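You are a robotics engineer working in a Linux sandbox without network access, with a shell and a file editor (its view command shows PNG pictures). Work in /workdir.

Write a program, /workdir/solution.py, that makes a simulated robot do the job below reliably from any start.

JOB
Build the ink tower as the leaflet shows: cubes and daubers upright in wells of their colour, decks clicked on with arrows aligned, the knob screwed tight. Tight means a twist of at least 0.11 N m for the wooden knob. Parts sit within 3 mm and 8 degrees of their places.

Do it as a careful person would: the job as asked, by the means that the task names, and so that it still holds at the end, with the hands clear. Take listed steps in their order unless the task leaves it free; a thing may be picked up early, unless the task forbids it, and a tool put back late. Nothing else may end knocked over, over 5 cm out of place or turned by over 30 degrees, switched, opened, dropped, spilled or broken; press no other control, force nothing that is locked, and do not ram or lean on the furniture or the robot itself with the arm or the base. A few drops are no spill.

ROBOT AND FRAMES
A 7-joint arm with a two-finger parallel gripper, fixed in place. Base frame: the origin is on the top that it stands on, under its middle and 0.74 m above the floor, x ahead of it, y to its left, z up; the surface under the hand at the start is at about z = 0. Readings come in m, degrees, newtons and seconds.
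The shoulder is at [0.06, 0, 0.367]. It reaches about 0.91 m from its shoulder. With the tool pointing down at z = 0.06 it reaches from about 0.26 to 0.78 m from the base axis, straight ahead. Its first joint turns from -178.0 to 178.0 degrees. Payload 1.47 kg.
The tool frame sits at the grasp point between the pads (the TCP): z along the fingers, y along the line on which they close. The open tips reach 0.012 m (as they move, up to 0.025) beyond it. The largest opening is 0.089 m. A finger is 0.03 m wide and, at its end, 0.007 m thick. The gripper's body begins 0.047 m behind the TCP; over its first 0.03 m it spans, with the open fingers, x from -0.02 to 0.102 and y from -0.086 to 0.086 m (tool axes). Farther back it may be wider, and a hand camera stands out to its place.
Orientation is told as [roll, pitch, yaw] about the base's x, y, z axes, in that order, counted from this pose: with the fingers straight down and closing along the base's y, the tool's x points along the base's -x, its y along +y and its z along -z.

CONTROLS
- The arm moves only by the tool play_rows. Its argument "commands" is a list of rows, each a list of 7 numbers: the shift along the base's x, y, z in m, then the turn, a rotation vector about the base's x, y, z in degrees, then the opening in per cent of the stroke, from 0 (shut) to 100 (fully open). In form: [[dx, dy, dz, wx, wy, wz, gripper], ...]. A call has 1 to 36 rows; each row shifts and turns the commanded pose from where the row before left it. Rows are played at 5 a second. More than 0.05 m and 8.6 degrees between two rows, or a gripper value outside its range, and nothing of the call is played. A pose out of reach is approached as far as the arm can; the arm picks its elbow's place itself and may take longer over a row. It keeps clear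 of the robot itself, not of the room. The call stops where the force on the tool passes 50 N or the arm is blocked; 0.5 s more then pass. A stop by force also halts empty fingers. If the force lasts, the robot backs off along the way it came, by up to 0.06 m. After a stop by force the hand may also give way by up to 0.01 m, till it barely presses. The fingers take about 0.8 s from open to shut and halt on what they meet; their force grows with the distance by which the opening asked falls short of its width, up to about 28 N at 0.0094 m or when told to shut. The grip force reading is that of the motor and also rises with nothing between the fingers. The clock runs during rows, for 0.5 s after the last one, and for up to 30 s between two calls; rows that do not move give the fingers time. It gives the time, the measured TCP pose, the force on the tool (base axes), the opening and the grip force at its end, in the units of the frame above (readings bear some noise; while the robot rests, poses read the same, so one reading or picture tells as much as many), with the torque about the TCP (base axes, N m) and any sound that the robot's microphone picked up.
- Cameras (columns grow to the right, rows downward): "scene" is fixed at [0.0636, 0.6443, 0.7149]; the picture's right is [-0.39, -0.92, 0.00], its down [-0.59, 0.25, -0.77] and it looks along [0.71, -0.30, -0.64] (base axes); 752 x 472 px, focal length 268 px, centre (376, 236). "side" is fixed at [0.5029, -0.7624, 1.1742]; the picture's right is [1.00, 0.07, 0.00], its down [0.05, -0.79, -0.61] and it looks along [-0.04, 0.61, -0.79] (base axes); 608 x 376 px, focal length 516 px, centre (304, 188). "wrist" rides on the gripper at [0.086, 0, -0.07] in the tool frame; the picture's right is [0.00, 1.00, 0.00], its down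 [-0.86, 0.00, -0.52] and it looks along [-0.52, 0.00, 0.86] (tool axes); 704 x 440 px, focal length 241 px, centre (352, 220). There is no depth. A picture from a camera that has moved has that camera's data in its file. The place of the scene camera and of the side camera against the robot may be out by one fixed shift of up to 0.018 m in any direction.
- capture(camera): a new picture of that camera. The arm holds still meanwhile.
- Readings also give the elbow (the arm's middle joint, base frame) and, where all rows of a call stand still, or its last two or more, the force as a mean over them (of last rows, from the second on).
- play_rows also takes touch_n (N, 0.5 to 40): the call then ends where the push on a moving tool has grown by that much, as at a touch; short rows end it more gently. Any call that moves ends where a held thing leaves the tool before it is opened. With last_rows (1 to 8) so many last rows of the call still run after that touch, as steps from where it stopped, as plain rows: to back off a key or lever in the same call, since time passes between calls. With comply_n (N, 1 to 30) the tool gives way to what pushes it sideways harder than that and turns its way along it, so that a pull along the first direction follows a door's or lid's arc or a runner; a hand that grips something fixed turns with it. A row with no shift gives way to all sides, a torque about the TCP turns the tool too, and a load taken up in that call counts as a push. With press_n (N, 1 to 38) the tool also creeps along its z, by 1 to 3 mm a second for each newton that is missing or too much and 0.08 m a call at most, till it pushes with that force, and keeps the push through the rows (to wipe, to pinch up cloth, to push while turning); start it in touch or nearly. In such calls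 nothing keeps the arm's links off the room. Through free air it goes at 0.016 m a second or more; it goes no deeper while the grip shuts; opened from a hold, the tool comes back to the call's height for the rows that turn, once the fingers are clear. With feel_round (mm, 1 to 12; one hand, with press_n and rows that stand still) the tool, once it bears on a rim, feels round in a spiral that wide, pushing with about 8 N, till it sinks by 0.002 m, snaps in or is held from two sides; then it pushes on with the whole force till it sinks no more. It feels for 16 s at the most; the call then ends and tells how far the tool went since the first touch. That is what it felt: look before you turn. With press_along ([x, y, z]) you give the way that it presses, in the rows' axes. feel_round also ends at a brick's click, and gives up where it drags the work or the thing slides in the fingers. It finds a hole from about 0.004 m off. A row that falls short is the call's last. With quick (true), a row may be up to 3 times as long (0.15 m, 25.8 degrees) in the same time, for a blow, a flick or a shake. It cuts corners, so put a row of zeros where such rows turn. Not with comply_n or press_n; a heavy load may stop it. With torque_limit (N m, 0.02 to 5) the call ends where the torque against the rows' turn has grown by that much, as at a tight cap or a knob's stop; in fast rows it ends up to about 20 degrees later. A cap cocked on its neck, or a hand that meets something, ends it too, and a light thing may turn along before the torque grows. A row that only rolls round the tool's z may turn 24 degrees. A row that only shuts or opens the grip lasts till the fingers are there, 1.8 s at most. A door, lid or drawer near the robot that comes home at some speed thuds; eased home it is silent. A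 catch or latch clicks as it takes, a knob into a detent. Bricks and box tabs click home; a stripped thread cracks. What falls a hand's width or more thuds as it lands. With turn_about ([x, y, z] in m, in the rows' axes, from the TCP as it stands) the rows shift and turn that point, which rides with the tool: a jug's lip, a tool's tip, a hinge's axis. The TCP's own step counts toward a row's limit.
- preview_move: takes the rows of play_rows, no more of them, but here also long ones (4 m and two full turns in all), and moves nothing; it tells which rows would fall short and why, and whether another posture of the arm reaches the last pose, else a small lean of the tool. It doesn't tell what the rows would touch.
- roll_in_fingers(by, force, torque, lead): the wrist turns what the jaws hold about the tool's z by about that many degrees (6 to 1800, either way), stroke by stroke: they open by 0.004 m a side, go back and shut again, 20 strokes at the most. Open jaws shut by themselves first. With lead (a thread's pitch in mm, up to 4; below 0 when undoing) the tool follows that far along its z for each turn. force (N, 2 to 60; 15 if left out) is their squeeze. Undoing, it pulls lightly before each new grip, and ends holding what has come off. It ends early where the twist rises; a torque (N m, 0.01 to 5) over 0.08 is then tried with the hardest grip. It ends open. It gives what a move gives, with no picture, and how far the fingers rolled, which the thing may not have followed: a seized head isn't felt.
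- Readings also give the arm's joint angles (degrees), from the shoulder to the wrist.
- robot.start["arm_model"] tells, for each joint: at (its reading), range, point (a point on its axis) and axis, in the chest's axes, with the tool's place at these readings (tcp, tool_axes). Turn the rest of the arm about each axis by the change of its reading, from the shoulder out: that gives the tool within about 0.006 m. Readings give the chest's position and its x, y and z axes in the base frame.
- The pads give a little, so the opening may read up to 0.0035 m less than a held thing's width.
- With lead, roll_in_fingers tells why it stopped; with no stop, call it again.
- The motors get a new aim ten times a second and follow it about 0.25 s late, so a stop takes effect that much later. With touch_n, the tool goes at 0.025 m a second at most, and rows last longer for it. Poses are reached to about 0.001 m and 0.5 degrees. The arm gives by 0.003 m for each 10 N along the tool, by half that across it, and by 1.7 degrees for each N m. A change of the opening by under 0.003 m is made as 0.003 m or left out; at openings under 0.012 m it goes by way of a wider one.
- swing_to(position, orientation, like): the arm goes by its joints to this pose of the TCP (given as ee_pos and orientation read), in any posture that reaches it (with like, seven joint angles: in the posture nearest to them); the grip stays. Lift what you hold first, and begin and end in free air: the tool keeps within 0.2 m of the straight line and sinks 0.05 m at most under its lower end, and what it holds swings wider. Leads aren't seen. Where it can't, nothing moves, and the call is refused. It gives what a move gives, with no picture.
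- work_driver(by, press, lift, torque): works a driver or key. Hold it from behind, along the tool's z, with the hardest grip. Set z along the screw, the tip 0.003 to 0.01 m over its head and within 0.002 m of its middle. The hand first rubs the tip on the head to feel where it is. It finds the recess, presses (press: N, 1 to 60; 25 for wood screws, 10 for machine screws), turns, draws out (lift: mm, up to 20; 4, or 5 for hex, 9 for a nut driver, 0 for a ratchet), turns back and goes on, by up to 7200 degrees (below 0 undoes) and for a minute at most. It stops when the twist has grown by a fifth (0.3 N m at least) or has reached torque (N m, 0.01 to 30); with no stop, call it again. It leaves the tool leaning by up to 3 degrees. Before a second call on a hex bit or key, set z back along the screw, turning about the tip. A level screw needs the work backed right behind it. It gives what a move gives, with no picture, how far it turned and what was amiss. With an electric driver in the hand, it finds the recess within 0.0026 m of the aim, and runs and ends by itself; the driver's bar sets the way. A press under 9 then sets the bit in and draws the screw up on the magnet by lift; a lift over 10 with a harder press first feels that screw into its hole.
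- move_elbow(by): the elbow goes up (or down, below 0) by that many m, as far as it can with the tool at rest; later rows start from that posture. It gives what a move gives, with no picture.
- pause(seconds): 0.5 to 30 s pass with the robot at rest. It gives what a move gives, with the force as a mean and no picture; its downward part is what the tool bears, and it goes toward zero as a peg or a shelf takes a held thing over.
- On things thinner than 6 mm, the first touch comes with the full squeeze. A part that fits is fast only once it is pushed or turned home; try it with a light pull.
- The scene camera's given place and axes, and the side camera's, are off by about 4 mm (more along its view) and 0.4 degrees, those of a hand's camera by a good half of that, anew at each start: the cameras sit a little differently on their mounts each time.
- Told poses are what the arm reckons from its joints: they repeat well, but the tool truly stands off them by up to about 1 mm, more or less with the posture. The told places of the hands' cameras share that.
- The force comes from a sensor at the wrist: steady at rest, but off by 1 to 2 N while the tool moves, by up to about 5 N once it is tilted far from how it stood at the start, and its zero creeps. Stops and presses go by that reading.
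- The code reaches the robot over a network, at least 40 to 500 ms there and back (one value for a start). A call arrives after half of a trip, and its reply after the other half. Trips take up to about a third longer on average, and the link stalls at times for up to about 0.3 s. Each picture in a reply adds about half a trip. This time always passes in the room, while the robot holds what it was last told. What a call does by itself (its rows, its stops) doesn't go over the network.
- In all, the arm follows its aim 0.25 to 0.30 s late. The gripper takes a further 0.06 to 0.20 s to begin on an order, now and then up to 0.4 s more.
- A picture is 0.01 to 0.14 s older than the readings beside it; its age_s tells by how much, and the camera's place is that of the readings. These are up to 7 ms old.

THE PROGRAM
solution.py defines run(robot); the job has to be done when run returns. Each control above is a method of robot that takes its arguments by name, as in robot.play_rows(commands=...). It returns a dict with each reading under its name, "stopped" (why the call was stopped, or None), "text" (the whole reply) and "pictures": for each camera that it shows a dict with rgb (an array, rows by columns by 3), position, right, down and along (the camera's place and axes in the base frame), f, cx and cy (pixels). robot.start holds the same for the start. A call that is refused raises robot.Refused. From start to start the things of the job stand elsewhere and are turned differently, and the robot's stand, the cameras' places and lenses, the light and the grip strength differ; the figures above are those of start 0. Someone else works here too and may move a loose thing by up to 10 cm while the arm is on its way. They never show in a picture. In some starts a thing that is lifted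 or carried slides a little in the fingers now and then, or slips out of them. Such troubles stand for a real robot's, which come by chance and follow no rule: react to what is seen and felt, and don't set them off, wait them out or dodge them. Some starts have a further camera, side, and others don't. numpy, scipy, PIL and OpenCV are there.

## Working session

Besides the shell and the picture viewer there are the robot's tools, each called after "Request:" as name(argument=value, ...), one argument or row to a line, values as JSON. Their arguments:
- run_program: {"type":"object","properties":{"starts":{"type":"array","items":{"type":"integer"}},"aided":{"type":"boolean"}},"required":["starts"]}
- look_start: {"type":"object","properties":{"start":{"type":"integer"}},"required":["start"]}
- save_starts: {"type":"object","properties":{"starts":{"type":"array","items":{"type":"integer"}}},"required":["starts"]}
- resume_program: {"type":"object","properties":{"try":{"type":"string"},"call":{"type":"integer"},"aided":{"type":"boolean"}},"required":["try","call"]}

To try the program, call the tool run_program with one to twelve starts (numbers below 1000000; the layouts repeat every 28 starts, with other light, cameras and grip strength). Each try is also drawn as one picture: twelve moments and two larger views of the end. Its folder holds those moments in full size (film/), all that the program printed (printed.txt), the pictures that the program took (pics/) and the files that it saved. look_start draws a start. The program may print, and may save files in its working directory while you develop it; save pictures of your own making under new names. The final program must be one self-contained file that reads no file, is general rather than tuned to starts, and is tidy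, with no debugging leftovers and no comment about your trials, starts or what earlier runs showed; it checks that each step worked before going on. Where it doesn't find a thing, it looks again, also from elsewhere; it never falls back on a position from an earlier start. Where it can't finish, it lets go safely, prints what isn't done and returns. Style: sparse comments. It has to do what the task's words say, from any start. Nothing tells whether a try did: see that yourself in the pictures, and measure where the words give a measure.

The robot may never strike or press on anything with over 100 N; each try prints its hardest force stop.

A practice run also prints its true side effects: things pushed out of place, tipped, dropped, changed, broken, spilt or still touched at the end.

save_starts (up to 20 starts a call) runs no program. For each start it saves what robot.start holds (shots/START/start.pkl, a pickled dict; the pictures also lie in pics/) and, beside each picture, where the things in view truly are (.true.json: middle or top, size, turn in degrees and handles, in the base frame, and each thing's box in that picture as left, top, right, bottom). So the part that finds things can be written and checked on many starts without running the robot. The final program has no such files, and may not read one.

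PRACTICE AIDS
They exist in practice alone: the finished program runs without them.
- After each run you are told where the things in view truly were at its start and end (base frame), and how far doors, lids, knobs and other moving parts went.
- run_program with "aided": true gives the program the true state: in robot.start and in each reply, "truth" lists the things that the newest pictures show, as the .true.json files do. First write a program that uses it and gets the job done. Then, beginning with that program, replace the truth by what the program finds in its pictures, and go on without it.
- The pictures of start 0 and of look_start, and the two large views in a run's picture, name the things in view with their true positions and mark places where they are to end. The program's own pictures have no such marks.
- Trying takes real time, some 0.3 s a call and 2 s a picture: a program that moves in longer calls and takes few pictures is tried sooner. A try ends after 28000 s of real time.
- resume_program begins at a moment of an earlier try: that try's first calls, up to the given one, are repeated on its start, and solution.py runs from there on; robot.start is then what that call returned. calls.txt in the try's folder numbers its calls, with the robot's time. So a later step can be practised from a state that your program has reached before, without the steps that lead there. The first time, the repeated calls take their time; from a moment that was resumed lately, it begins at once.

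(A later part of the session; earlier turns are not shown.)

View /workdir/runs/039_start387/film.png

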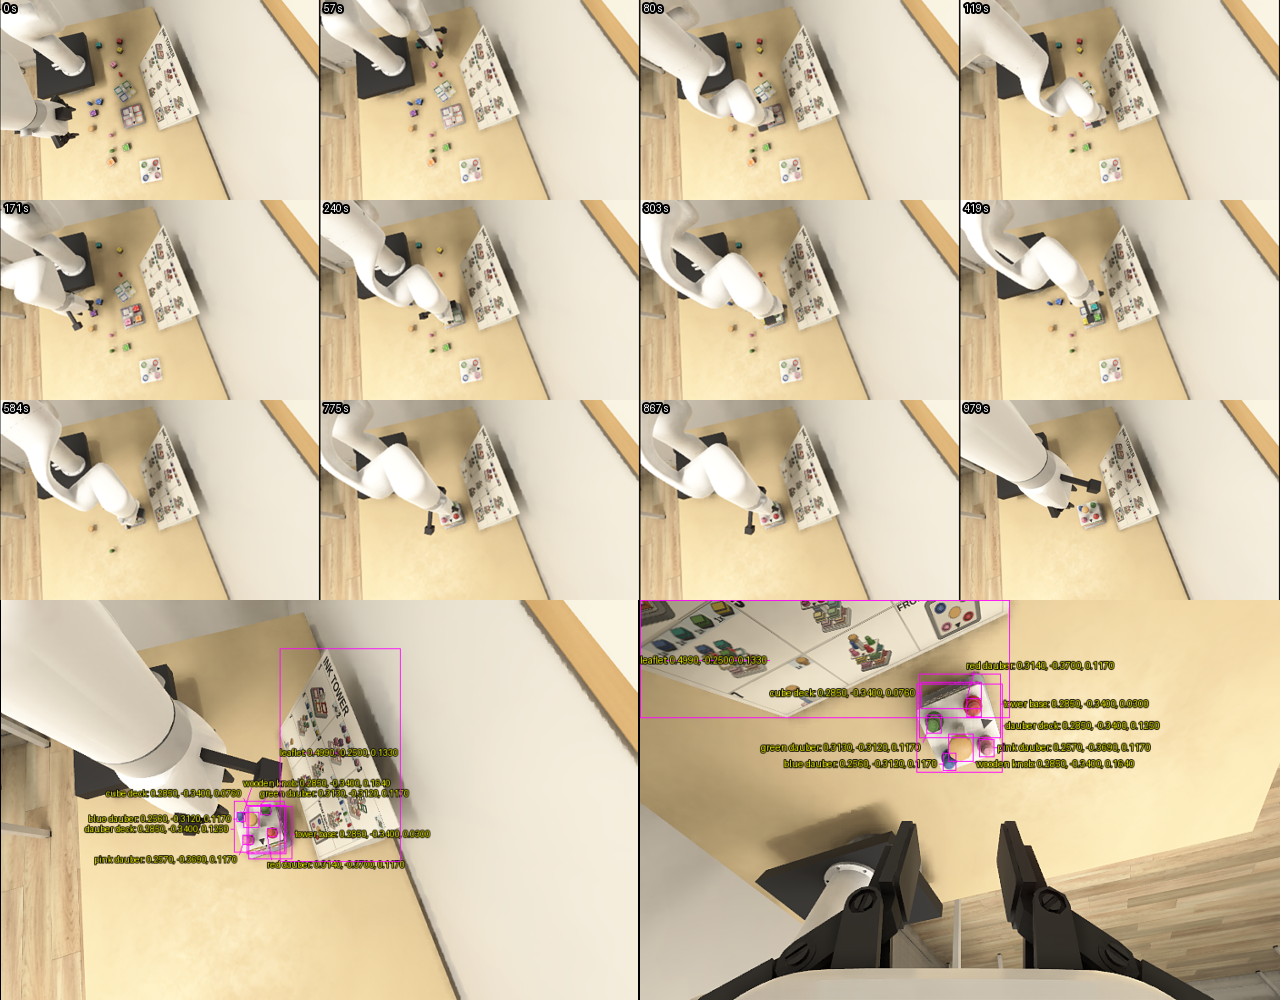

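```bash
cd /workdir; grep -n "" runs/039_start374/my.txt | awk -F: '{print}' | grep -nE "blue cube|TROUBLE|shift|hunt|pick |locate|seen" | cut -c1-190 | sed -n 1,80p
```

```text
19:19:   pick tower base cost 37 [-24.  -0.] [ 24.77 -11.08  85.  ] aside
22:22:   seen [ 0.29  0.46 -0.  ]
26:26:   shift [54.62 -4.41  0.  ]
33:33:   pick pink cube cost 15 [-28.  -0.] [ 0.  0. 90.] 
36:36:      confirm blue cube score 0.66 share 0.07 [ 4.27 -9.23]
37:37:   seen [-2.6  -1.26  0.  ]
62:62:   pick orange cube cost 27 [-59.   0.] [ 0.  0. 90.] 
65:65:   seen [0.65 3.61 0.  ]
89:89:   pick red cube cost 237 [-107.  -25.] [ 8.48 27.58 85.  ] aside
93:93:   seen [ 0.73 -1.03  0.  ]
108:108:      confirm blue cube score 0.47 share 0.01 [ 3.14 -5.81]
111:111:      confirm blue cube score 0.71 share 0.05 [ -4.28 -10.08]
113:113:      confirm blue cube score 0.71 share 0.09 [ 1.94 -3.58]
114:114:      hunt red cube 4 flat 0.0507 0 free 0.0499 2 False [ 79.37 340.4   10.47] like 0.95
115:115:   pick red cube cost 2 [-212.    0.] [ 0.  0. 90.] 
118:118:      confirm blue cube score 0.51 share 0.06 [-0.7 -8.3]
119:119:   seen [-0.26  0.43  0.  ]
142:142:   pick purple cube cost 10 [-238.    0.] [ 0.  0. 90.] 
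146:146:   seen [-1.7   1.42  0.  ]
170:170:   pick cube deck cost 17 [-141.   -0.] [ 0.  0. 90.] 
173:173:   seen [ 1.4  -0.59 -0.  ]
202:202:   pick yellow cube cost 18 [-250.    0.] [ 0.  0. 90.] 
206:206:   seen [-1.28 -0.9   0.  ]
230:230:   pick green cube cost 11 [-135.   -0.] [ 0.  0. 90.] 
234:234:   seen [0.15 9.03 0.  ]
262:262:   pick teal cube cost 7 [-56.  -0.] [ 0.  0. 90.] 
265:265:   seen [1.32 0.75 0.  ]
291:291:== blue cube call 225 time 414.1
292:292:   pick blue cube cost 12 [-207.    0.] [ 0.  0. 90.] 
295:295:      confirm blue cube score 0.66 share 0.05 [  2.71 -10.99]
296:296:!! TROUBLE the blue cube is not where it was seen call 228
298:298:   search blue cube ['blue cube']
299:299:      glimpse blue cube [326.06  39.33  66.34] 0.0000 0.00
301:301:   search blue cube ['blue cube']
302:302:      glimpse blue cube [ 68.68 440.91 -21.81] 0.0000 0.64
304:304:   search blue cube ['blue cube']
305:305:      glimpse blue cube [326.06  39.33  66.34] 0.0000 0.00
307:307:   search blue cube ['blue cube']
308:308:      glimpse blue cube [326.06  39.33  66.34] 0.0000 0.00
312:312:   search blue cube ['blue cube']
313:313:      glimpse blue cube [ 379.04 -139.27   15.4 ] 0.0028 0.97
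326:326:      hunt blue cube 4 flat 0.0403 0 free 0.0392 1 False [ 375.8  -143.33   10.47] like 0.97
327:327:   pick blue cube cost 423 [-25.  54.] [ 65.74 -31.31  52.9 ] aside
331:331:   seen [ 0.59 -0.38 -0.  ]
332:332:   pick tower base cost 88 [65. 25.] [ 0.  0. 90.] aside
335:335:   seen [ 0.24 -0.87  0.  ]
339:339:   shift [-0.25 39.79  0.  ]
346:346:   pick blue cube cost 366 [-130.   54.] [-47.08 -55.55  52.9 ] aside
350:350:   seen [1.22 0.5  0.  ]
363:363:      hunt blue cube 4 flat 0.0391 0 free 0.0385 1 False [ 375.84 -143.38   10.47] like 0.97
364:364:   pick blue cube cost 365 [48. 47.] [44.18 48.79 61.38] aside
368:368:   seen [0.11 0.03 0.  ]
379:379:      hunt blue cube 4 flat 0.0389 0 free 0.0385 1 False [ 376.03 -143.27   10.47] like 0.97
380:380:   pick blue cube cost 396 [-221.    0.] [ 43.33 -37.76  60.  ] 
384:384:   seen [-0.13  0.16  0.  ]
385:385:   pick blue cube cost 503 [-145.  -15.] [19.13 13.29 86.93] aside
390:390:   seen [-0.02 -1.01 -0.  ]
391:391:   pick blue cube cost 384 [-130.   47.] [-42.62 -50.16  61.38] aside
395:395:   seen [0.08 0.67 0.  ]
396:396:   pick blue cube cost 583 [-116.   54.] [-31.38 -65.7   52.9 ] aside
399:399:   seen [ 0.05 -0.28 -0.  ]
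400:400:!! TROUBLE the blue cube does not keep still call 318
402:402:   pick blue cube cost 579 [-190.  -25.] [37.41 -6.86 81.57] aside
406:406:   seen [-0.45  0.09 -0.  ]
407:407:   pick blue cube cost 602 [-130.   47.] [-42.69 -50.1   61.38] aside
412:412:   seen [ 0.45 -0.2   0.  ]
425:425:   pick blue cube cost 15 [-90.   0.] [ 0.  0. 90.] 
430:430:   seen [ 0.37 -0.09  0.  ]
458:458:   pick dauber deck cost 14 [38.  0.] [ 0.  0. 90.] 
461:461:   seen [-0.94  1.14 -0.  ]
475:475:   well blue cube 0.00
492:492:   pick pink dauber cost 13 [-210.    0.] [ 0.  0. 90.] 
495:495:   seen [-0.92  1.07 -0.  ]
518:518:   pick red dauber cost 12 [-120.    0.] [ 0.  0. 90.] 
522:522:   seen [-1.18  0.34 -0.  ]
546:546:   pick green dauber cost 9 [-60.  -0.] [ 0.  0. 90.] 
550:550:   seen [-0.38  1.06 -0.  ]
578:578:   pick blue dauber cost 7 [-0.  0.] [ 0.  0. 90.] 
582:582:!! TROUBLE the blue dauber is not where it was seen call 453
604:604:   pick blue dauber cost 6 [-120.   -0.] [ 0.  0. 90.] 
```

```bash
cd /workdir; wc -l src/*.py; grep -n "does not keep still" -B60 -A25 src/g_job.py | sed -n 1,140p
```

```text
    85 src/a_head.py
   115 src/b_arm.py
   167 src/c_models.py
   373 src/d_vision.py
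   305 src/e_scene.py
   442 src/f_motion.py
   704 src/g_job.py
  2191 total
195-        balls = np.vstack([hand_spheres(girth(part, grasp)), load_of(part, grasp)])
196-        for spot in self.free_spots(part):
197-            found = []
198-            for yaw in range(0, 360, 30):
199-                tool = tool_pose((0, 0, 0), yaw, TILTS[cost.argmin()])
200-                points = apply(tool @ grasp, part.model.hull)
201-                tool = shifted(tool, (spot - points.mean(0)) * (1, 1, 0) - UP * points[:, 2].min())
202-                found.append(self.planner.stance(part, tool, grasp, like))
203-            for stance in cheapest(found)[:3]:
204-                if self.planner.route(like, stance.posture, balls, part) and self.easy_to_take(part, stance.tool @ grasp):
205-                    return stance
206-        return None
207-
208-    def easy_to_take(self, part, t):
209-        """Whether a part let go at this pose could be taken upright, or else be turned further up."""
210-        before, part.pose = part.pose, part.settled(t)
211-        lean = arc(part.pose[2, 2])
212-        picks = self.planner.all_picks(part, self.arm.q) if lean > 45 else self.direct_picks(part, part.pose)
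213-        part.pose = before
214-        return bool(picks) and picks[0].cost < (LEAN_COST * lean if lean > 45 else EASY)
215-
216-    # ---- handling
217-
218-    def go_to(self, stance):
219-        self.planner.failed.append(stance.tool)
220-        if not self.arm.travel(stance.posture):
221-            raise Trouble('there is no clear way')
222-        self.planner.failed.pop()
223-
224-    def widest_opening(self, part, stance):
225-        """An opening that has room over a part and hides little of it."""
226-        spread = spread_for(part, inverse(stance.tool) @ part.pose)
227-        return next((w for w in (spread + 0.025, spread + 0.012) if self.planner.crowding(stance.hover, hand_spheres(w)) < 40), spread)
228-
229-    def pick(self, part, to_move=False):
230-        """Take a part up; tells whether it has to be set down and taken anew."""
231-        arm, scene = self.arm, self.scene
232-        stance, aside = self.choose_pick(part, to_move)
233-        for _ in range(4):
234-            LOG('   pick', part.name, 'cost %.0f' % stance.cost, np.round(attitude(stance.tool)), (stance.hover - stance.tool)[:3, 3] * 1000, 'aside' if aside else '')  #D
235-            opening = self.widest_opening(part, stance)
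236-            if arm.width > opening + 0.004:
237-                arm.set_fingers(opening)
238-            self.go_to(stance)
239-            if arm.width < opening - 0.004:
240-                arm.set_fingers(opening)
241-            view, before = arm.look(), part.pose
242-            if scene.confirm(part, view) is False:
243-                part.pose = None
244-            scene.update(view, before[:3, 3], part)
245-            if part.pose is None:
246-                raise Trouble(f'the {part.name} is not where it was seen')
247-            tool = following(stance.tool, part, before)
248-            LOG('   seen', (part.pose - before)[:3, 3] * 1000)  #D
249-            fresh = self.planner.stance(part, tool, inverse(tool) @ part.pose, arm.q)
250-            if fresh and abs(tool - stance.tool)[:3, 3].max() < 0.015 and abs(tool - stance.tool).max() < 0.3 \
251-                    and fresh.cost < stance.cost + 100:
252-                break
253-            stance, aside = self.choose_pick(part, to_move)
254-        else:
255:            raise Trouble(f'the {part.name} does not keep still')
256-        self.grip(part, tool, fresh.hover)
257-        if not aside:
258-            self.measure_grasp()
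259-        if part is not scene.tower:
260-            self.lift((fresh.hover - tool)[:3, 3])
261-        return aside
262-
263-    def grip(self, part, tool, hover):
264-        arm, found = self.arm, inverse(tool) @ part.pose
265-        arm.opening = spread_for(part, found)
266-        arm.move(shifted(tool, (hover - tool)[:3, 3] * 0.8))
267-        if not arm.reaches(tool):
268-            self.planner.failed.append(tool)
269-            raise Trouble(f'the arm cannot get at the {part.name} this way')
270-        arm.feel((tool - arm.aim)[:3, 3], 0.006, 7)
271-        grasp = squared(part, pose(apply(inverse(arm.tool), part.pose[:3, 3]), found[:3, :3]))
272-        if norm((arm.tool - tool)[:3, 3]) < 0.003:
273-            arm.set_fingers(0)
274-        least = 0.55 * girth(part, grasp) if part.tumbled else girth(part, grasp) - 0.0025
275-        if not least < arm.width < girth(part, found) + 0.003:
276-            self.planner.failed.append(tool)
277-            if part is not self.scene.tower:
278-                part.lose()
279-            raise Trouble(f'the fingers did not get a proper hold of the {part.name}')
280-        if arm.width > girth(part, grasp) + 0.004:
```

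```bash
cd /workdir; sed -n 326,430p runs/039_start374/my.txt | cut -c1-170; sed -n 120,194p src/g_job.py
```

```text
      hunt blue cube 4 flat 0.0403 0 free 0.0392 1 False [ 375.8  -143.33   10.47] like 0.97
   pick blue cube cost 423 [-25.  54.] [ 65.74 -31.31  52.9 ] aside
      play [ 342.3 -155.6   85.3] [-0.32  0.21 -0.02] 0.0779 [-0.6, -0.2, -0.3]   
      swing [ 342.31 -155.67  135.46] [25. -0.] [-29.  -3.   0. 159.   0.  24. 126.] dq 7 477.6  
      swing [ 447.52 -177.49   81.48] [-25.  54.] [-14.  61. -16.  73.  11. 101. 173.] dq 1 480.2  
   seen [ 0.59 -0.38 -0.  ]
   pick tower base cost 88 [65. 25.] [ 0.  0. 90.] aside
      play [ 448.  -177.2   81.4] [ 0.48  0.29 -0.08] 0.0567 [-0.2, -1.0, -0.7]   
      swing [341.81   4.27 190.64] [65. 25.] [ 14. -10.   0. 152. -23.  56. 145.] dq 3 502.7  
   seen [ 0.24 -0.87  0.  ]
      play [342.5   4.2 172.6] [ 0.46  0.8  -0.04] 0.0319 [-0.9, -0.5, 0.0]   
      play [342.8   3.3 100.6] [ 0.76 -0.1  -0.04] 0.0319 [-1.2, -0.4, -0.2] {'touch_n': 7}  
      play [342.    3.6 100.8] [-0.04  0.2   0.16] 0.0181 [-1.1, -0.6, -0.3]   
   shift [-0.25 39.79  0.  ]
      play [342.4   3.4 111.2] [ 0.36 -0.    0.56] 0.0181 [-0.8, -0.6, -13.8]   
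      play [341.7  43.7 111.4] [-0.09  0.51  0.76] 0.0181 [-0.5, -0.5, -13.5]   
      play [341.7  43.8 101.1] [-0.09  0.61  0.46] 0.0181 [-0.3, -0.9, -12.4]   
      play [341.7  43.8 101.1] [-0.09  0.61  0.46] 0.0319 [-1.0, -0.8, -0.3]   
      play [342.   43.8 186.6] [0.21 0.61 0.96] 0.0319 [-1.0, -0.6, -0.1]   
   tower [ 0.1  -0.12 -0.12] z 0.03 yaw -0.06 share 0.96
   pick blue cube cost 366 [-130.   54.] [-47.08 -55.55  52.9 ] aside
      swing [341.61  43.87 236.42] [65. 14.] [ 14. -22.   2. 153. -11.  58. 138.] dq 0 529.0  
      swing [ 323.31 -204.82   81.48] [-130.   54.] [ -65.   29.   -0.  137.   58.   61. -165.] dq 1 535.8  
      play [ 323.6 -204.3   81.1] [ 0.29  0.52 -0.38] 0.0712 [-0.3, 0.4, 0.3]   
   seen [1.22 0.5  0.  ]
      play [ 323.6 -204.3   81.1] [ 0.29  0.52 -0.38] 0.0888 [-0.1, 0.5, 0.3]   
      swing [ 323.62 -204.73  131.01] [-130.   30.] [ -52.    5.    0.  150.   47.   41. -142.] dq 1 553.2  
      swing [ 363.84 -105.58   80.4 ] [-72.  -0.] [ -19.   10.   -0.  159.    0.   12. -127.] dq 1 555.1  
      swing [ 364.74 -105.23  130.07] [-73.  -0.] [ -19.   -2.    0.  159.    0.   23. -127.] dq 1 556.8  
      swing [ 413.59 -130.34   80.4 ] [-160.    0.] [-20.  16.  -0. 148.   0.  16. -40.] dq 0 559.5  
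      confirm blue dauber score 0.81 share 0.27 [12.78 -4.87]
      swing [ 413.93 -130.46  130.1 ] [-161.   -0.] [-20.   6.  -0. 148.  -0.  26. -40.] dq 0 561.0  
      swing [ 390.57 -180.93   80.4 ] [-248.    0.] [-29.  16.   0. 148.  -0.  16.  40.] dq 2 563.5  
      confirm blue dauber score 0.84 share 0.15 [-6.45 -7.5 ]
      swing [ 390.85 -180.42  129.66] [-249.   -0.] [-28.   6.  -0. 148.   0.  25.  40.] dq 3 565.0  
      swing [ 339.22 -159.69   80.4 ] [24. -0.] [-30.  10.   0. 159.  -0.  12. 127.] dq 2 567.5  
      confirm blue dauber score 0.84 share 0.23 [-10.12   4.76]
      hunt blue cube 4 flat 0.0391 0 free 0.0385 1 False [ 375.84 -143.38   10.47] like 0.97
   pick blue cube cost 365 [48. 47.] [44.18 48.79 61.38] aside
      play [ 339.8 -159.9   80.9] [ 0.58 -0.21  0.5 ] 0.0708 [-0.4, -0.4, -0.4]   
      swing [428.73 -84.97 141.01] [48. 26.] [ -3.  14.  -0. 133. -25.  52. 148.] dq 0 584.5  
      swing [428.73 -84.97  91.01] [48. 47.] [  4.  35.  -0. 117. -33.  69. 160.] dq 2 585.8  
   seen [0.11 0.03 0.  ]
      play [428.8 -84.7  91.2] [0.07 0.27 0.19] 0.0888 [-1.0, -0.9, -0.9]   
      swing [428.85 -84.48 140.83] [48. 26.] [ -3.  14.  -0. 133. -25.  52. 148.] dq 0 600.1  
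      swing [ 339.29 -159.36   80.4 ] [24. -0.] [-30.  10.   0. 159.  -0.  12. 127.] dq 5 601.8  
      swing [ 339.52 -159.04  131.  ] [23.  0.] [-30.  -3.  -0. 159.  -0.  23. 127.] dq 6 603.4  
      swing [ 390.67 -180.54   80.4 ] [-248.    0.] [-29.  16.   0. 148.  -0.  16.  40.] dq 2 606.0  
      swing [ 391.68 -179.75  130.17] [-248.   -0.] [-29.   6.   0. 148.  -0.  26.  40.] dq 2 607.5  
      swing [ 413.63 -129.93   80.4 ] [-160.    0.] [-20.  16.  -0. 148.   0.  16. -40.] dq 1 610.0  
      swing [ 414.31 -129.32  130.46] [-160.   -0.] [-20.   6.   0. 148.  -0.  26. -40.] dq 1 611.6  
      swing [ 363.85 -105.22   80.4 ] [-72.  -0.] [ -19.   10.   -0.  159.    0.   12. -127.] dq 2 614.2  
      confirm blue dauber score 0.81 share 0.32 [-8.09  0.66]
      hunt blue cube 4 flat 0.0389 0 free 0.0385 1 False [ 376.03 -143.27   10.47] like 0.97
   pick blue cube cost 396 [-221.    0.] [ 43.33 -37.76  60.  ] 
      play [ 364.3 -105.6   80.5] [ 0.45 -0.38  0.1 ] 0.0708 [-0.1, -0.5, -0.2]   
      swing [ 364.03 -105.27  130.38] [-72.   0.] [ -19.   -2.    0.  159.    0.   23. -127.] dq 2 630.9  
      swing [ 419.35 -181.03   93.05] [-221.    0.] [-27.  16.  -0. 143.   0.  21.  14.] dq 2 634.6  
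   seen [-0.13  0.16  0.  ]
   pick blue cube cost 503 [-145.  -15.] [19.13 13.29 86.93] aside
      swing [ 399.62 -126.64  118.23] [-145.  -15.] [-16.  11.   0. 142. -19.  38. -34.] dq 0 645.7  
      play [ 399.8 -126.6  118. ] [ 0.18  0.04 -0.23] 0.0779 [-0.3, -0.5, -0.4]   
      confirm tower base score -1.00 share 0.00 [0. 0.]
      confirm blue dauber score 0.94 share 0.00 [1.07 7.21]
   seen [-0.02 -1.01 -0.  ]
   pick blue cube cost 384 [-130.   47.] [-42.62 -50.16  61.38] aside
      play [ 399.9 -126.5  118. ] [ 0.28  0.14 -0.23] 0.0708 [-0.2, -0.7, -0.3]   
      swing [ 324.86 -204.16  141.01] [-130.   26.] [ -49.    2.    0.  152.   43.   39. -136.] dq 5 660.5  
      swing [ 324.86 -204.16   91.01] [-130.   47.] [ -61.   22.   -0.  141.   57.   54. -161.] dq 1 662.0  
   seen [0.08 0.67 0.  ]
   pick blue cube cost 583 [-116.   54.] [-31.38 -65.7   52.9 ] aside
      swing [ 341.72 -215.12   81.48] [-116.   54.] [ -61.   34.   -0.  126.   46.   67. -162.] dq 0 674.1  
      play [ 342.1 -214.7   81. ] [ 0.38  0.42 -0.48] 0.0779 [0.2, -0.3, 0.3]   
   seen [ 0.05 -0.28 -0.  ]
!! TROUBLE the blue cube does not keep still call 318
      play [ 329.4 -241.3  137.2] [-0.11 -0.66  0.11] 0.0779 [0.1, 0.0, 0.1] {'touch_n': 8}  
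   pick blue cube cost 579 [-190.  -25.] [37.41 -6.86 81.57] aside
      swing [ 329.37 -241.18  186.98] [-116.   30.] [ -55.    4.   -0.  138.   31.   57. -141.] dq 3 698.1  
      swing [ 421.14 -152.    112.22] [-190.  -25.] [-21.  25.   0. 121.  -5.  58.  -7.] dq 2 701.6  
      play [ 421.5 -151.6  112.5] [0.36 0.4  0.28] 0.0827 [-0.4, -0.7, -0.6]   
   seen [-0.45  0.09 -0.  ]
   pick blue cube cost 602 [-130.   47.] [-42.69 -50.1   61.38] aside
      play [ 421.5 -151.6  112.5] [0.36 0.4  0.28] 0.0708 [-0.6, -0.5, -0.6]   
      swing [ 326.74 -200.95  141.01] [-130.   26.] [ -48.    2.   -0.  152.   43.   39. -135.] dq 1 717.5  
      swing [ 326.74 -200.95   91.01] [-130.   47.] [ -60.   22.   -0.  142.   58.   54. -161.] dq 2 718.9  
      confirm blue dauber score 0.95 share 0.00 [-2.47 -0.25]
   seen [ 0.45 -0.2   0.  ]
      play [ 336.2 -190.5   78.5] [ 0.57  0.56 -0.24] 0.046 [0.1, -0.2, 0.0]   
      play [ 370.6 -151.5   29.4] [ 0.74 -0.46 -0.23] 0.046 [-0.5, 0.0, 0.3] {'touch_n': 7}  
      play [ 370.6 -151.4   29.5] [ 0.74 -0.36 -0.13] 0.0319 [-0.4, -0.1, 0.1]   
      play [ 365.4 -158.1   37.5] [ 1.25 -0.39 -0.32] 0.0319 [-0.1, -0.1, 0.0] {'touch_n': 6}  
      play [ 328.  -200.9   90.6] [ 0.93  0.16 -0.41] 0.0319 [-0.3, 0.2, 0.3]   
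   set down [ 0.52 -0.19  0.03] [-90.  47.] lean 0
      swing [ 520.   -189.44  119.37] [-90.  47.] [ -38.   45.   -0.   93.   36.   78. -147.] dq 2 733.2  
      confirm blue dauber score -0.02 share 0.00 [-7.87 -9.47]
      play [ 520.5 -189.3   29.2] [0. 0. 0.] 0.0319 [-0.5, -0.7, -0.2] {'touch_n': 3} stopped in row 32: the force on the tool changed by as much as was ask 
   rested [ 0.5   0.14 -0.17]
      play [ 520.5 -189.2   29.1] [ 0.5   0.24 -0.1 ] 0.046 [-0.3, -0.6, -0.2]   
      play [ 519.7 -189.1  118.6] [-0.3   0.34 -0.6 ] 0.046 [0.2, -0.3, 0.0]   
   pick blue cube cost 15 [-90.   0.] [ 0.  0. 90.] 
      swing [ 519.53 -189.23  168.72] [-90.  26.] [ -31.   27.    0.  108.   25.   61. -137.] dq 1 745.8  
      swing [ 520.46 -179.85  123.05] [-90.   0.] [ -21.   24.    0.  123.   -0.   33. -111.] dq 1 747.2  
      play [ 520.8 -179.5  122.9] [ 0.34  0.35 -0.15] 0.0708 [-0.6, -0.9, 0.0]   
      confirm blue dauber score -0.00 share 0.00 [-2.56  8.04]
   seen [ 0.37 -0.09  0.  ]
            if scene.tower.pose is not None and norm((scene.tower.middle() - point)[:2]) < 0.13:
                self.measure_tower(max(views, key=lambda v: v.sees(scene.tower.model, scene.tower.pose)))
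            scene.find_tumbled(part, views, point)

    def measure_tower(self, view):
        """Refine the tower's pose; False if it doesn't show where it was."""
        scene, tower = self.scene, self.scene.tower
        others = scene.occluders(tower)
        t, share = view.fit(tower.model, tower.pose, (2, 2, 0.7, 0, 0, 2), others)
        if share < 0.6:
            guess = view.match(tower.model, [tower.pose @ pose(rot=turn(2, a)) for a in (0, -4, 4)], 0.015, others)[1]
            t, share = max((t, share), view.fit(tower.model, guess, (3, 3, 0.7, 0, 0, 3), others), key=lambda fit: fit[1])
        LOG('   tower', (t[:3, 3] - tower.pose[:3, 3]) * 1000, 'z %.2f yaw %.2f share %.2f' % (t[2, 3] * 1000, wrap(heading(t[:, 0]) - heading(tower.pose[:, 0])), share))  #D
        if share < (0.45 if norm((t - tower.pose)[:2, 3]) < 0.003 else 0.55):
            score, t = view.match(tower.model, [tower.pose], 0.015, others)
            LOG('   tower match', score, (t[:3, 3] - tower.pose[:3, 3]) * 1000)  #D
            return (score or 0) > 0.7 and norm((t - tower.pose)[:2, 3]) < 0.003
        tower.pose = tower.last_seen = shifted(t, UP * (np.clip(t[2, 3], -0.002, 0.002) - t[2, 3]))
        return True

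    def locate_tower(self, view, *riders):
        """Measure the tower and tell so, or else find where it has been moved to."""
        tower = self.scene.tower
        if self.measure_tower(view):
            return True
        for part in (tower, *riders):
            part.pose = None
        self.scene.find([tower], [view])
        self.search(tower)
        return False

    # ---- choosing

    def direct_picks(self, part, t):
        """Upright grips after which a part can go straight into the tower."""
        picks = self.planner.picks(part, t, self.arm.q)
        if not part.is_deck:
            return picks
        pairs = [(pick, self.planner.seats(part, self.arm.q, inverse(pick.tool) @ t)) for pick in picks]
        return cheapest(pick._replace(cost=pick.cost + seats[0].cost / 2) for pick, seats in pairs if seats)

    def choose_pick(self, part, aside):
        """The stance in which to take a part, and whether it then has to be set down and taken anew."""
        direct = [] if part.tumbled or aside else self.direct_picks(part, part.pose)
        if direct and direct[0].cost < EASY:
            return direct[0], False
        for pick in self.planner.all_picks(part, self.arm.q)[:8]:
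            if direct and direct[0].cost < pick.cost + 60:
                break
            grasp = squared(part, inverse(pick.tool) @ part.pose)
            if self.planner.route(self.arm.q, pick.posture, hand_spheres(self.widest_opening(part, pick)), None) \
                    and (part is self.scene.tower or self.resting_place(part, grasp, pick.posture)):
                return pick, True
        if not direct:
            raise HemmedIn(f'there is no way to take the {part.name}')
        return direct[0], False

    def free_spots(self, part):
        """Some places on the table with room for a part, the best first."""
        spots = self.scene.table_spots(0.02)
        room = np.minimum(self.scene.distance(spots, part), self.scene.distance(spots, part, *self.scene.loose) - 0.02)
        room -= norm(part.model.high[:2])
        cost = 0.1 * norm(spots - part.middle()) + np.maximum(abs(norm((spots - SHOULDER)[:, :2]) - 0.45) - 0.12, 0)
        order = np.argsort(cost - np.minimum(room, 0.08 if part.tumbled else 0.06))
        chosen = []
        for spot in spots[order][room[order] > 0.008]:
            if len(chosen) < 8 and all(norm(spot - other) > 0.05 for other in chosen):
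                chosen.append(spot)
        return chosen

    def resting_place(self, part, grasp, like):
        """A stance that sets a held part down, as upright as can be, where it is easy to take anew."""
        cost = ways_down(part, grasp)[0]
        if cost.min() == np.inf:
            return None
```

```bash
cd /workdir; sed -n 1,119p src/g_job.py; sed -n 280,420p src/g_job.py
```

```text
# ---------------------------------------------------------------- the job

TIGHT = 0.22  # N m, twice the least that counts as tight


class Builder:
    """Finds the parts and puts them together."""

    def __init__(self, robot):
        self.scene = Scene()
        self.planner = Planner(self.scene)
        self.arm = Arm(robot, self.planner)
        self.clarity = self.placed = self.site = None
        self.upset, self.redone = False, []

    # ---- looking

    def view_from(self, point, height, yaw, opening=0.0):
        """A picture from over a point, from farther off if need be; None if the arm can't get there."""
        arm = self.arm
        if arm.width < opening - 0.005:
            arm.set_fingers(opening)
        for z in np.arange(height, 0.42, 0.03):
            tool = above(point, z, yaw, reach=[np.interp(z, (0.08, 0.2), ends) for ends in ((0.24, 0.3), (0.72, 0.6))])
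            tool = self.planner.off_backdrop(tool, arm.spheres())
            effort, posture = best_posture(tool, arm.q)
            if effort < 150 and self.planner.crowding(shifted(tool, -UP * 0.012), arm.spheres(), arm.held) < 1 \
                    and arm.travel(posture):
                return arm.look()
        return None

    def quarters(self, point):
        """Four yaws round the compass, from the side to which the wrist is turned."""
        return heading(point - SHOULDER) + np.array([48, 136, 224, 312])[::1 if self.arm.q[6] > 0 else -1]

    def survey(self):
        arm, scene = self.arm, self.scene
        views = [View(arm.robot.start['pictures']['wrist'], arm.tool)]
        arm.move(shifted(arm.tool, UP * max(0.36 - arm.tool[2, 3], 0)))
        point = above(arm.tool[:3, 3], 0, 0, reach=(0.33, 0.38))[:3, 3]
        views += filter(None, [self.view_from(point, 0.36, yaw) for yaw in self.quarters(point)])
        scene.backdrop = [(backdrop_model(), find_leaflet(views))]
        scene.find(scene.missing(), views)
        LOG('survey', scene.backdrop[0][1][:2, 3], heading(scene.backdrop[0][1][:, 0]), [p.name for p in scene.missing()])  #D

    def calibrate(self):
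        """Measure the hand camera's offset on the tower base."""
        arm, scene, tower = self.arm, self.scene, self.scene.tower
        self.search(tower)
        views, sightings = [], []
        for yaw, height in zip(self.quarters(tower.pose[:3, 3]), (0.2, 0.11, 0.17, 0.11)):
            view = self.view_from(tower.pose[:3, 3], height, yaw)
            if view is None:
                continue
            before = tower.pose
            if not scene.confirm(tower, view, 0.02) or (views and norm(tower.pose[:3, 3] - before[:3, 3]) > 0.015):
                tower.pose = None
                scene.find([tower], [view])
                raise Trouble('the tower base is not where it was seen')
            views.append(view)
            sightings.append(tower.pose)
        if len(views) < 3:
            raise Trouble('the tower base cannot be seen from enough sides')
        arm.correction, tower.pose = calibrate(views, tower.model, sightings)
        shares = [view.fit(tower.model, tower.pose, (0.5, 0.5, 0.5, 0, 0, 0.2), reaches=(1.5,))[1] for view in views]
        LOG('calibrated', arm.correction[:3, 3] * 1000, tower.pose[:2, 3] * 1000, np.array(shares))  #D
        if min(shares) < 0.45:
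            raise Trouble('the views of the tower base disagree')
        for part in scene.loose:
            if part.pose is not None:
                scene.confirm(part, max(views, key=lambda v: v.sees(part.model, part.pose)), 0.015)
        scene.find(scene.missing(), views)

    def outlooks(self, part):
        """Points, heights and yaws from which to search for a part."""
        scene = self.scene
        known = [p.last_seen[:3, 3] for p in [scene.tower] + scene.loose if p.last_seen is not None]
        chosen = [self.arm.tool[:3, 3] if part.last_seen is None else part.last_seen[:3, 3]]
        known += [np.r_[xy, 0] for xy in scene.table]
        for _ in range(min(len(known), 5)):
            chosen.append(max(known, key=lambda p: min(norm((p - c)[:2]) for c in chosen)))
        for point in chosen[part.last_seen is None:]:
            for yaw in self.quarters(point)[[0, 2, 3] if point is not chosen[0] else slice(None)]:
                yield point, 0.22, yaw

    def search(self, part):
        """Look round till a part is found, standing or tumbled."""
        if part.pose is not None:
            return
        scene, views, tried = self.scene, [], []
        for point, height, yaw in self.outlooks(part):
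            view = self.view_from(point, height, yaw)
            if view is None:
                continue
            views = views[-1:] + [view]
            scene.find(scene.missing(), views)
            LOG('   search', part.name, [p.name for p in scene.missing()])  #D
            if part.pose is None and part is not scene.tower and len(tried) < 10:
                scene.update(view, point, self.arm.held)
                spot = scene.glimpse(part, view, tried)
                if spot is not None and part.pose is None:
                    tried.append(spot)
                    self.examine(part, spot)
            if part.pose is not None:
                return
        # It has not shown lying anywhere, so the next search also takes it for standing.
        part.tumbled = False
        raise Trouble(f'the {part.name} is nowhere to be seen')

    def examine(self, part, point):
        """Look closely from all sides at a part that may lie in any way near a point."""
        scene, views = self.scene, []
        part.lose()
        for yaw in self.quarters(point):
            view = self.view_from(point - turn(2, yaw)[:, 0] * 0.04, point[2] + 0.04 + 1.2 * part.model.radius, yaw, STROKE)
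            if view is not None and view.inside(view.project(point)[0], 15):
                scene.update(view, point)
                views.append(view)
        if len(views) > 1:
        if arm.width > girth(part, grasp) + 0.004:
            part.tumbled = True
        arm.held, arm.grasp = part, grasp
        arm.read(arm.reply)

    def lift(self, way):
        """Lift the held part, unless it has got stuck, or even gone home."""
        arm, part = self.arm, self.arm.held
        if arm.reply['ft_force'][2] > 4:
            arm.press(1.5)
        goal, home = shifted(arm.aim, way), self.scene.at_home(part)
        if arm.feel(way * 0.012 / norm(way), 0.0015, 6):
            self.let_go(way)
            self.placed = part if home else None
            part.lose()
            raise Trouble(f'the {part.name} sticks where it lies')
        arm.move(goal)

    def fit_in_hand(self, view, drop, spread):
        """The held part's pose in the tool frame, sought this far down, and the share of its edges that show."""
        arm = self.arm
        t, share = view.fit(arm.held.model, shifted(arm.tool @ arm.grasp, -UP * drop), spread,
                            self.scene.occluders(arm.held), turn(2, attitude(arm.tool)[0]), (3, 2, 1.5))
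        return inverse(arm.tool) @ t, share

    def measure_grasp(self):
        """See just where the gripped part, still on the table, sits between the fingers."""
        arm = self.arm
        grasp, self.clarity = self.fit_in_hand(arm.look(), 0, (0.5, 0.3, 1.3, 0, 0, 0.3 if arm.held.kind.repeat else 0))
        LOG('   gripped', (grasp - arm.grasp)[:3, 3] * 1000, 'share %.2f' % self.clarity)  #D
        arm.grasp = grasp

    def follow_slide(self, view):
        """Allow for it if the held part has slid down in the fingers."""
        arm, part = self.arm, self.arm.held
        lowered = [shifted(part.pose, -UP * drop) for drop in np.arange(0, 0.031, 0.003)]
        scores = [view.match(part.model, [t], 0, self.scene.occluders(part))[0] or 0 for t in lowered]
        if max(scores) > max(scores[:2]) + 0.12:
            arm.grasp = inverse(arm.tool) @ lowered[np.argmax(scores)]
            raise Trouble(f'the {part.name} has slid too far in the fingers')
        fits = [self.fit_in_hand(view, drop, (0.2, 0.2, 1.5, 0, 0, 0)) for drop in (0, 0.003, 0.006, 0.009)]
        grasp, share = max(fits, key=lambda fit: fit[1])
        LOG('   in hand', (grasp - arm.grasp)[:3, 3] * 1000, 'share %.2f' % share, arm.width)  #D
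        if (grasp - arm.grasp)[2, 3] > 0.0018 and share > max(0.45, 0.6 * self.clarity):
            arm.grasp[2, 3] = grasp[2, 3]
            arm.read(arm.reply)
            LOG('   SLID')  #D

    def let_go(self, way, gap=0.008):
        arm = self.arm
        arm.held = None
        arm.set_fingers(arm.width + gap)
        arm.move(shifted(arm.aim, way))

    def set_down(self):
        """Put the held part on the table, where it is easy to take."""
        arm, part = self.arm, self.arm.held
        for _ in range(3):
            stance = self.resting_place(part, arm.grasp, arm.q)
            if stance is None:
                raise Trouble(f'there is no room to set the {part.name} down')
            LOG('   set down', stance.tool[:3, 3], np.round(attitude(stance.tool)), 'lean %.0f' % arc((stance.tool @ arm.grasp)[2, 2]))  #D
            self.go_to(stance)
            self.scene.update(arm.look(), stance.tool[:3, 3], part)
            balls = np.vstack([hand_spheres(arm.width + 0.014), load_of(part, arm.grasp)])
            if self.planner.crowding(stance.tool, balls, part) < np.inf:
                break
        else:
            raise Trouble(f'there is no room to set the {part.name} down')
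        way = (stance.hover - stance.tool)[:3, 3]
        arm.feel((stance.tool - arm.aim)[:3, 3] - UP * 0.004, 0.003, 3)
        LOG('   rested', (arm.tool - stance.tool)[:3, 3] * 1000)  #D
        if arm.tool[2, 3] > stance.tool[2, 3] + 0.025:
            raise Trouble(f'the {part.name} met something above the table')
        self.let_go(way, 0.014)
        part.pose = part.last_seen = part.settled(part.pose)
        if part.tumbled:
            self.examine(part, part.middle())

    def approach(self, part):
        """Bring the held part over its place and measure the tower; tells how the tool is to be turned."""
        arm, tower = self.arm, self.scene.tower
        for _ in range(3):
            seats = self.planner.seats(part, arm.q, arm.grasp)
            if not seats:
                raise Trouble(f'there is no way to bring the {part.name} to its place')
            LOG('   seat cost %.0f' % seats[0].cost)  #D
            planned, hover = tower.pose, seats[0].hover
            # A deck would hide the tower from straight above.
            view = part.is_deck and self.view_from(apply(hover, (-0.06, 0, 0)), hover[2, 3], attitude(hover)[0])
            if not view:
                self.go_to(seats[0])
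                view = arm.look()
            self.follow_slide(view)
            if self.locate_tower(view):
                if part.is_deck or part.kind is KNOB:
                    self.check_level(part, view)
                return (tower.pose @ inverse(planned) @ seats[0].tool)[:3, :3]
        raise Trouble('the tower cannot be measured')

    def check_level(self, cover, view):
        """Before a deck or the knob goes on: a part under it that has left its well is due again."""
        scene, k = self.scene, self.scene.parts.index(cover)
        for part in scene.parts[k - len(CORNERS):k]:
            if part not in self.redone and scene.shows_empty_well(part, view):
                self.redone.append(part)
                self.placed = None
                scene.take_out(part)
                part.lose()
                raise Trouble(f'the {part.name} has left its well')

    def insert(self, part):
        """Bring the held part into its place."""
        arm, tower = self.arm, self.scene.tower

        def seat(height=0.0):
            return pose(apply(tower.pose, part.place + UP * height) - rot @ arm.grasp[:3, 3], rot)

        for attempt in range(3):
            rot = self.approach(part)
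            arm.move(seat(part.kind.depth + 0.065))
            if arm.feel(-UP * 0.056, 0.005, 5):
                raise Trouble(f'the {part.name} met something on its way down')
            view = arm.look()
            self.follow_slide(view)
            if part.is_deck or self.measure_tower(view) or attempt:
                if self.lower(part, seat(), attempt == 2 or part.is_deck):
                    return
            self.lift(UP * (seat(0.08) - arm.aim)[2, 3])
        raise Trouble(f'the {part.name} does not go into its place')

    def lower(self, part, seat, grope):
        """Lower the held part from just over its place; tells whether it went in."""
        arm, depth = self.arm, part.kind.depth

        def to_go():
            return arm.tool[2, 3] - seat[2, 3]

        for height in (0.003, 0.002):
            error = (seat - arm.tool)[:3, 3]
            if norm(error[:2]) > 0.0003:
```

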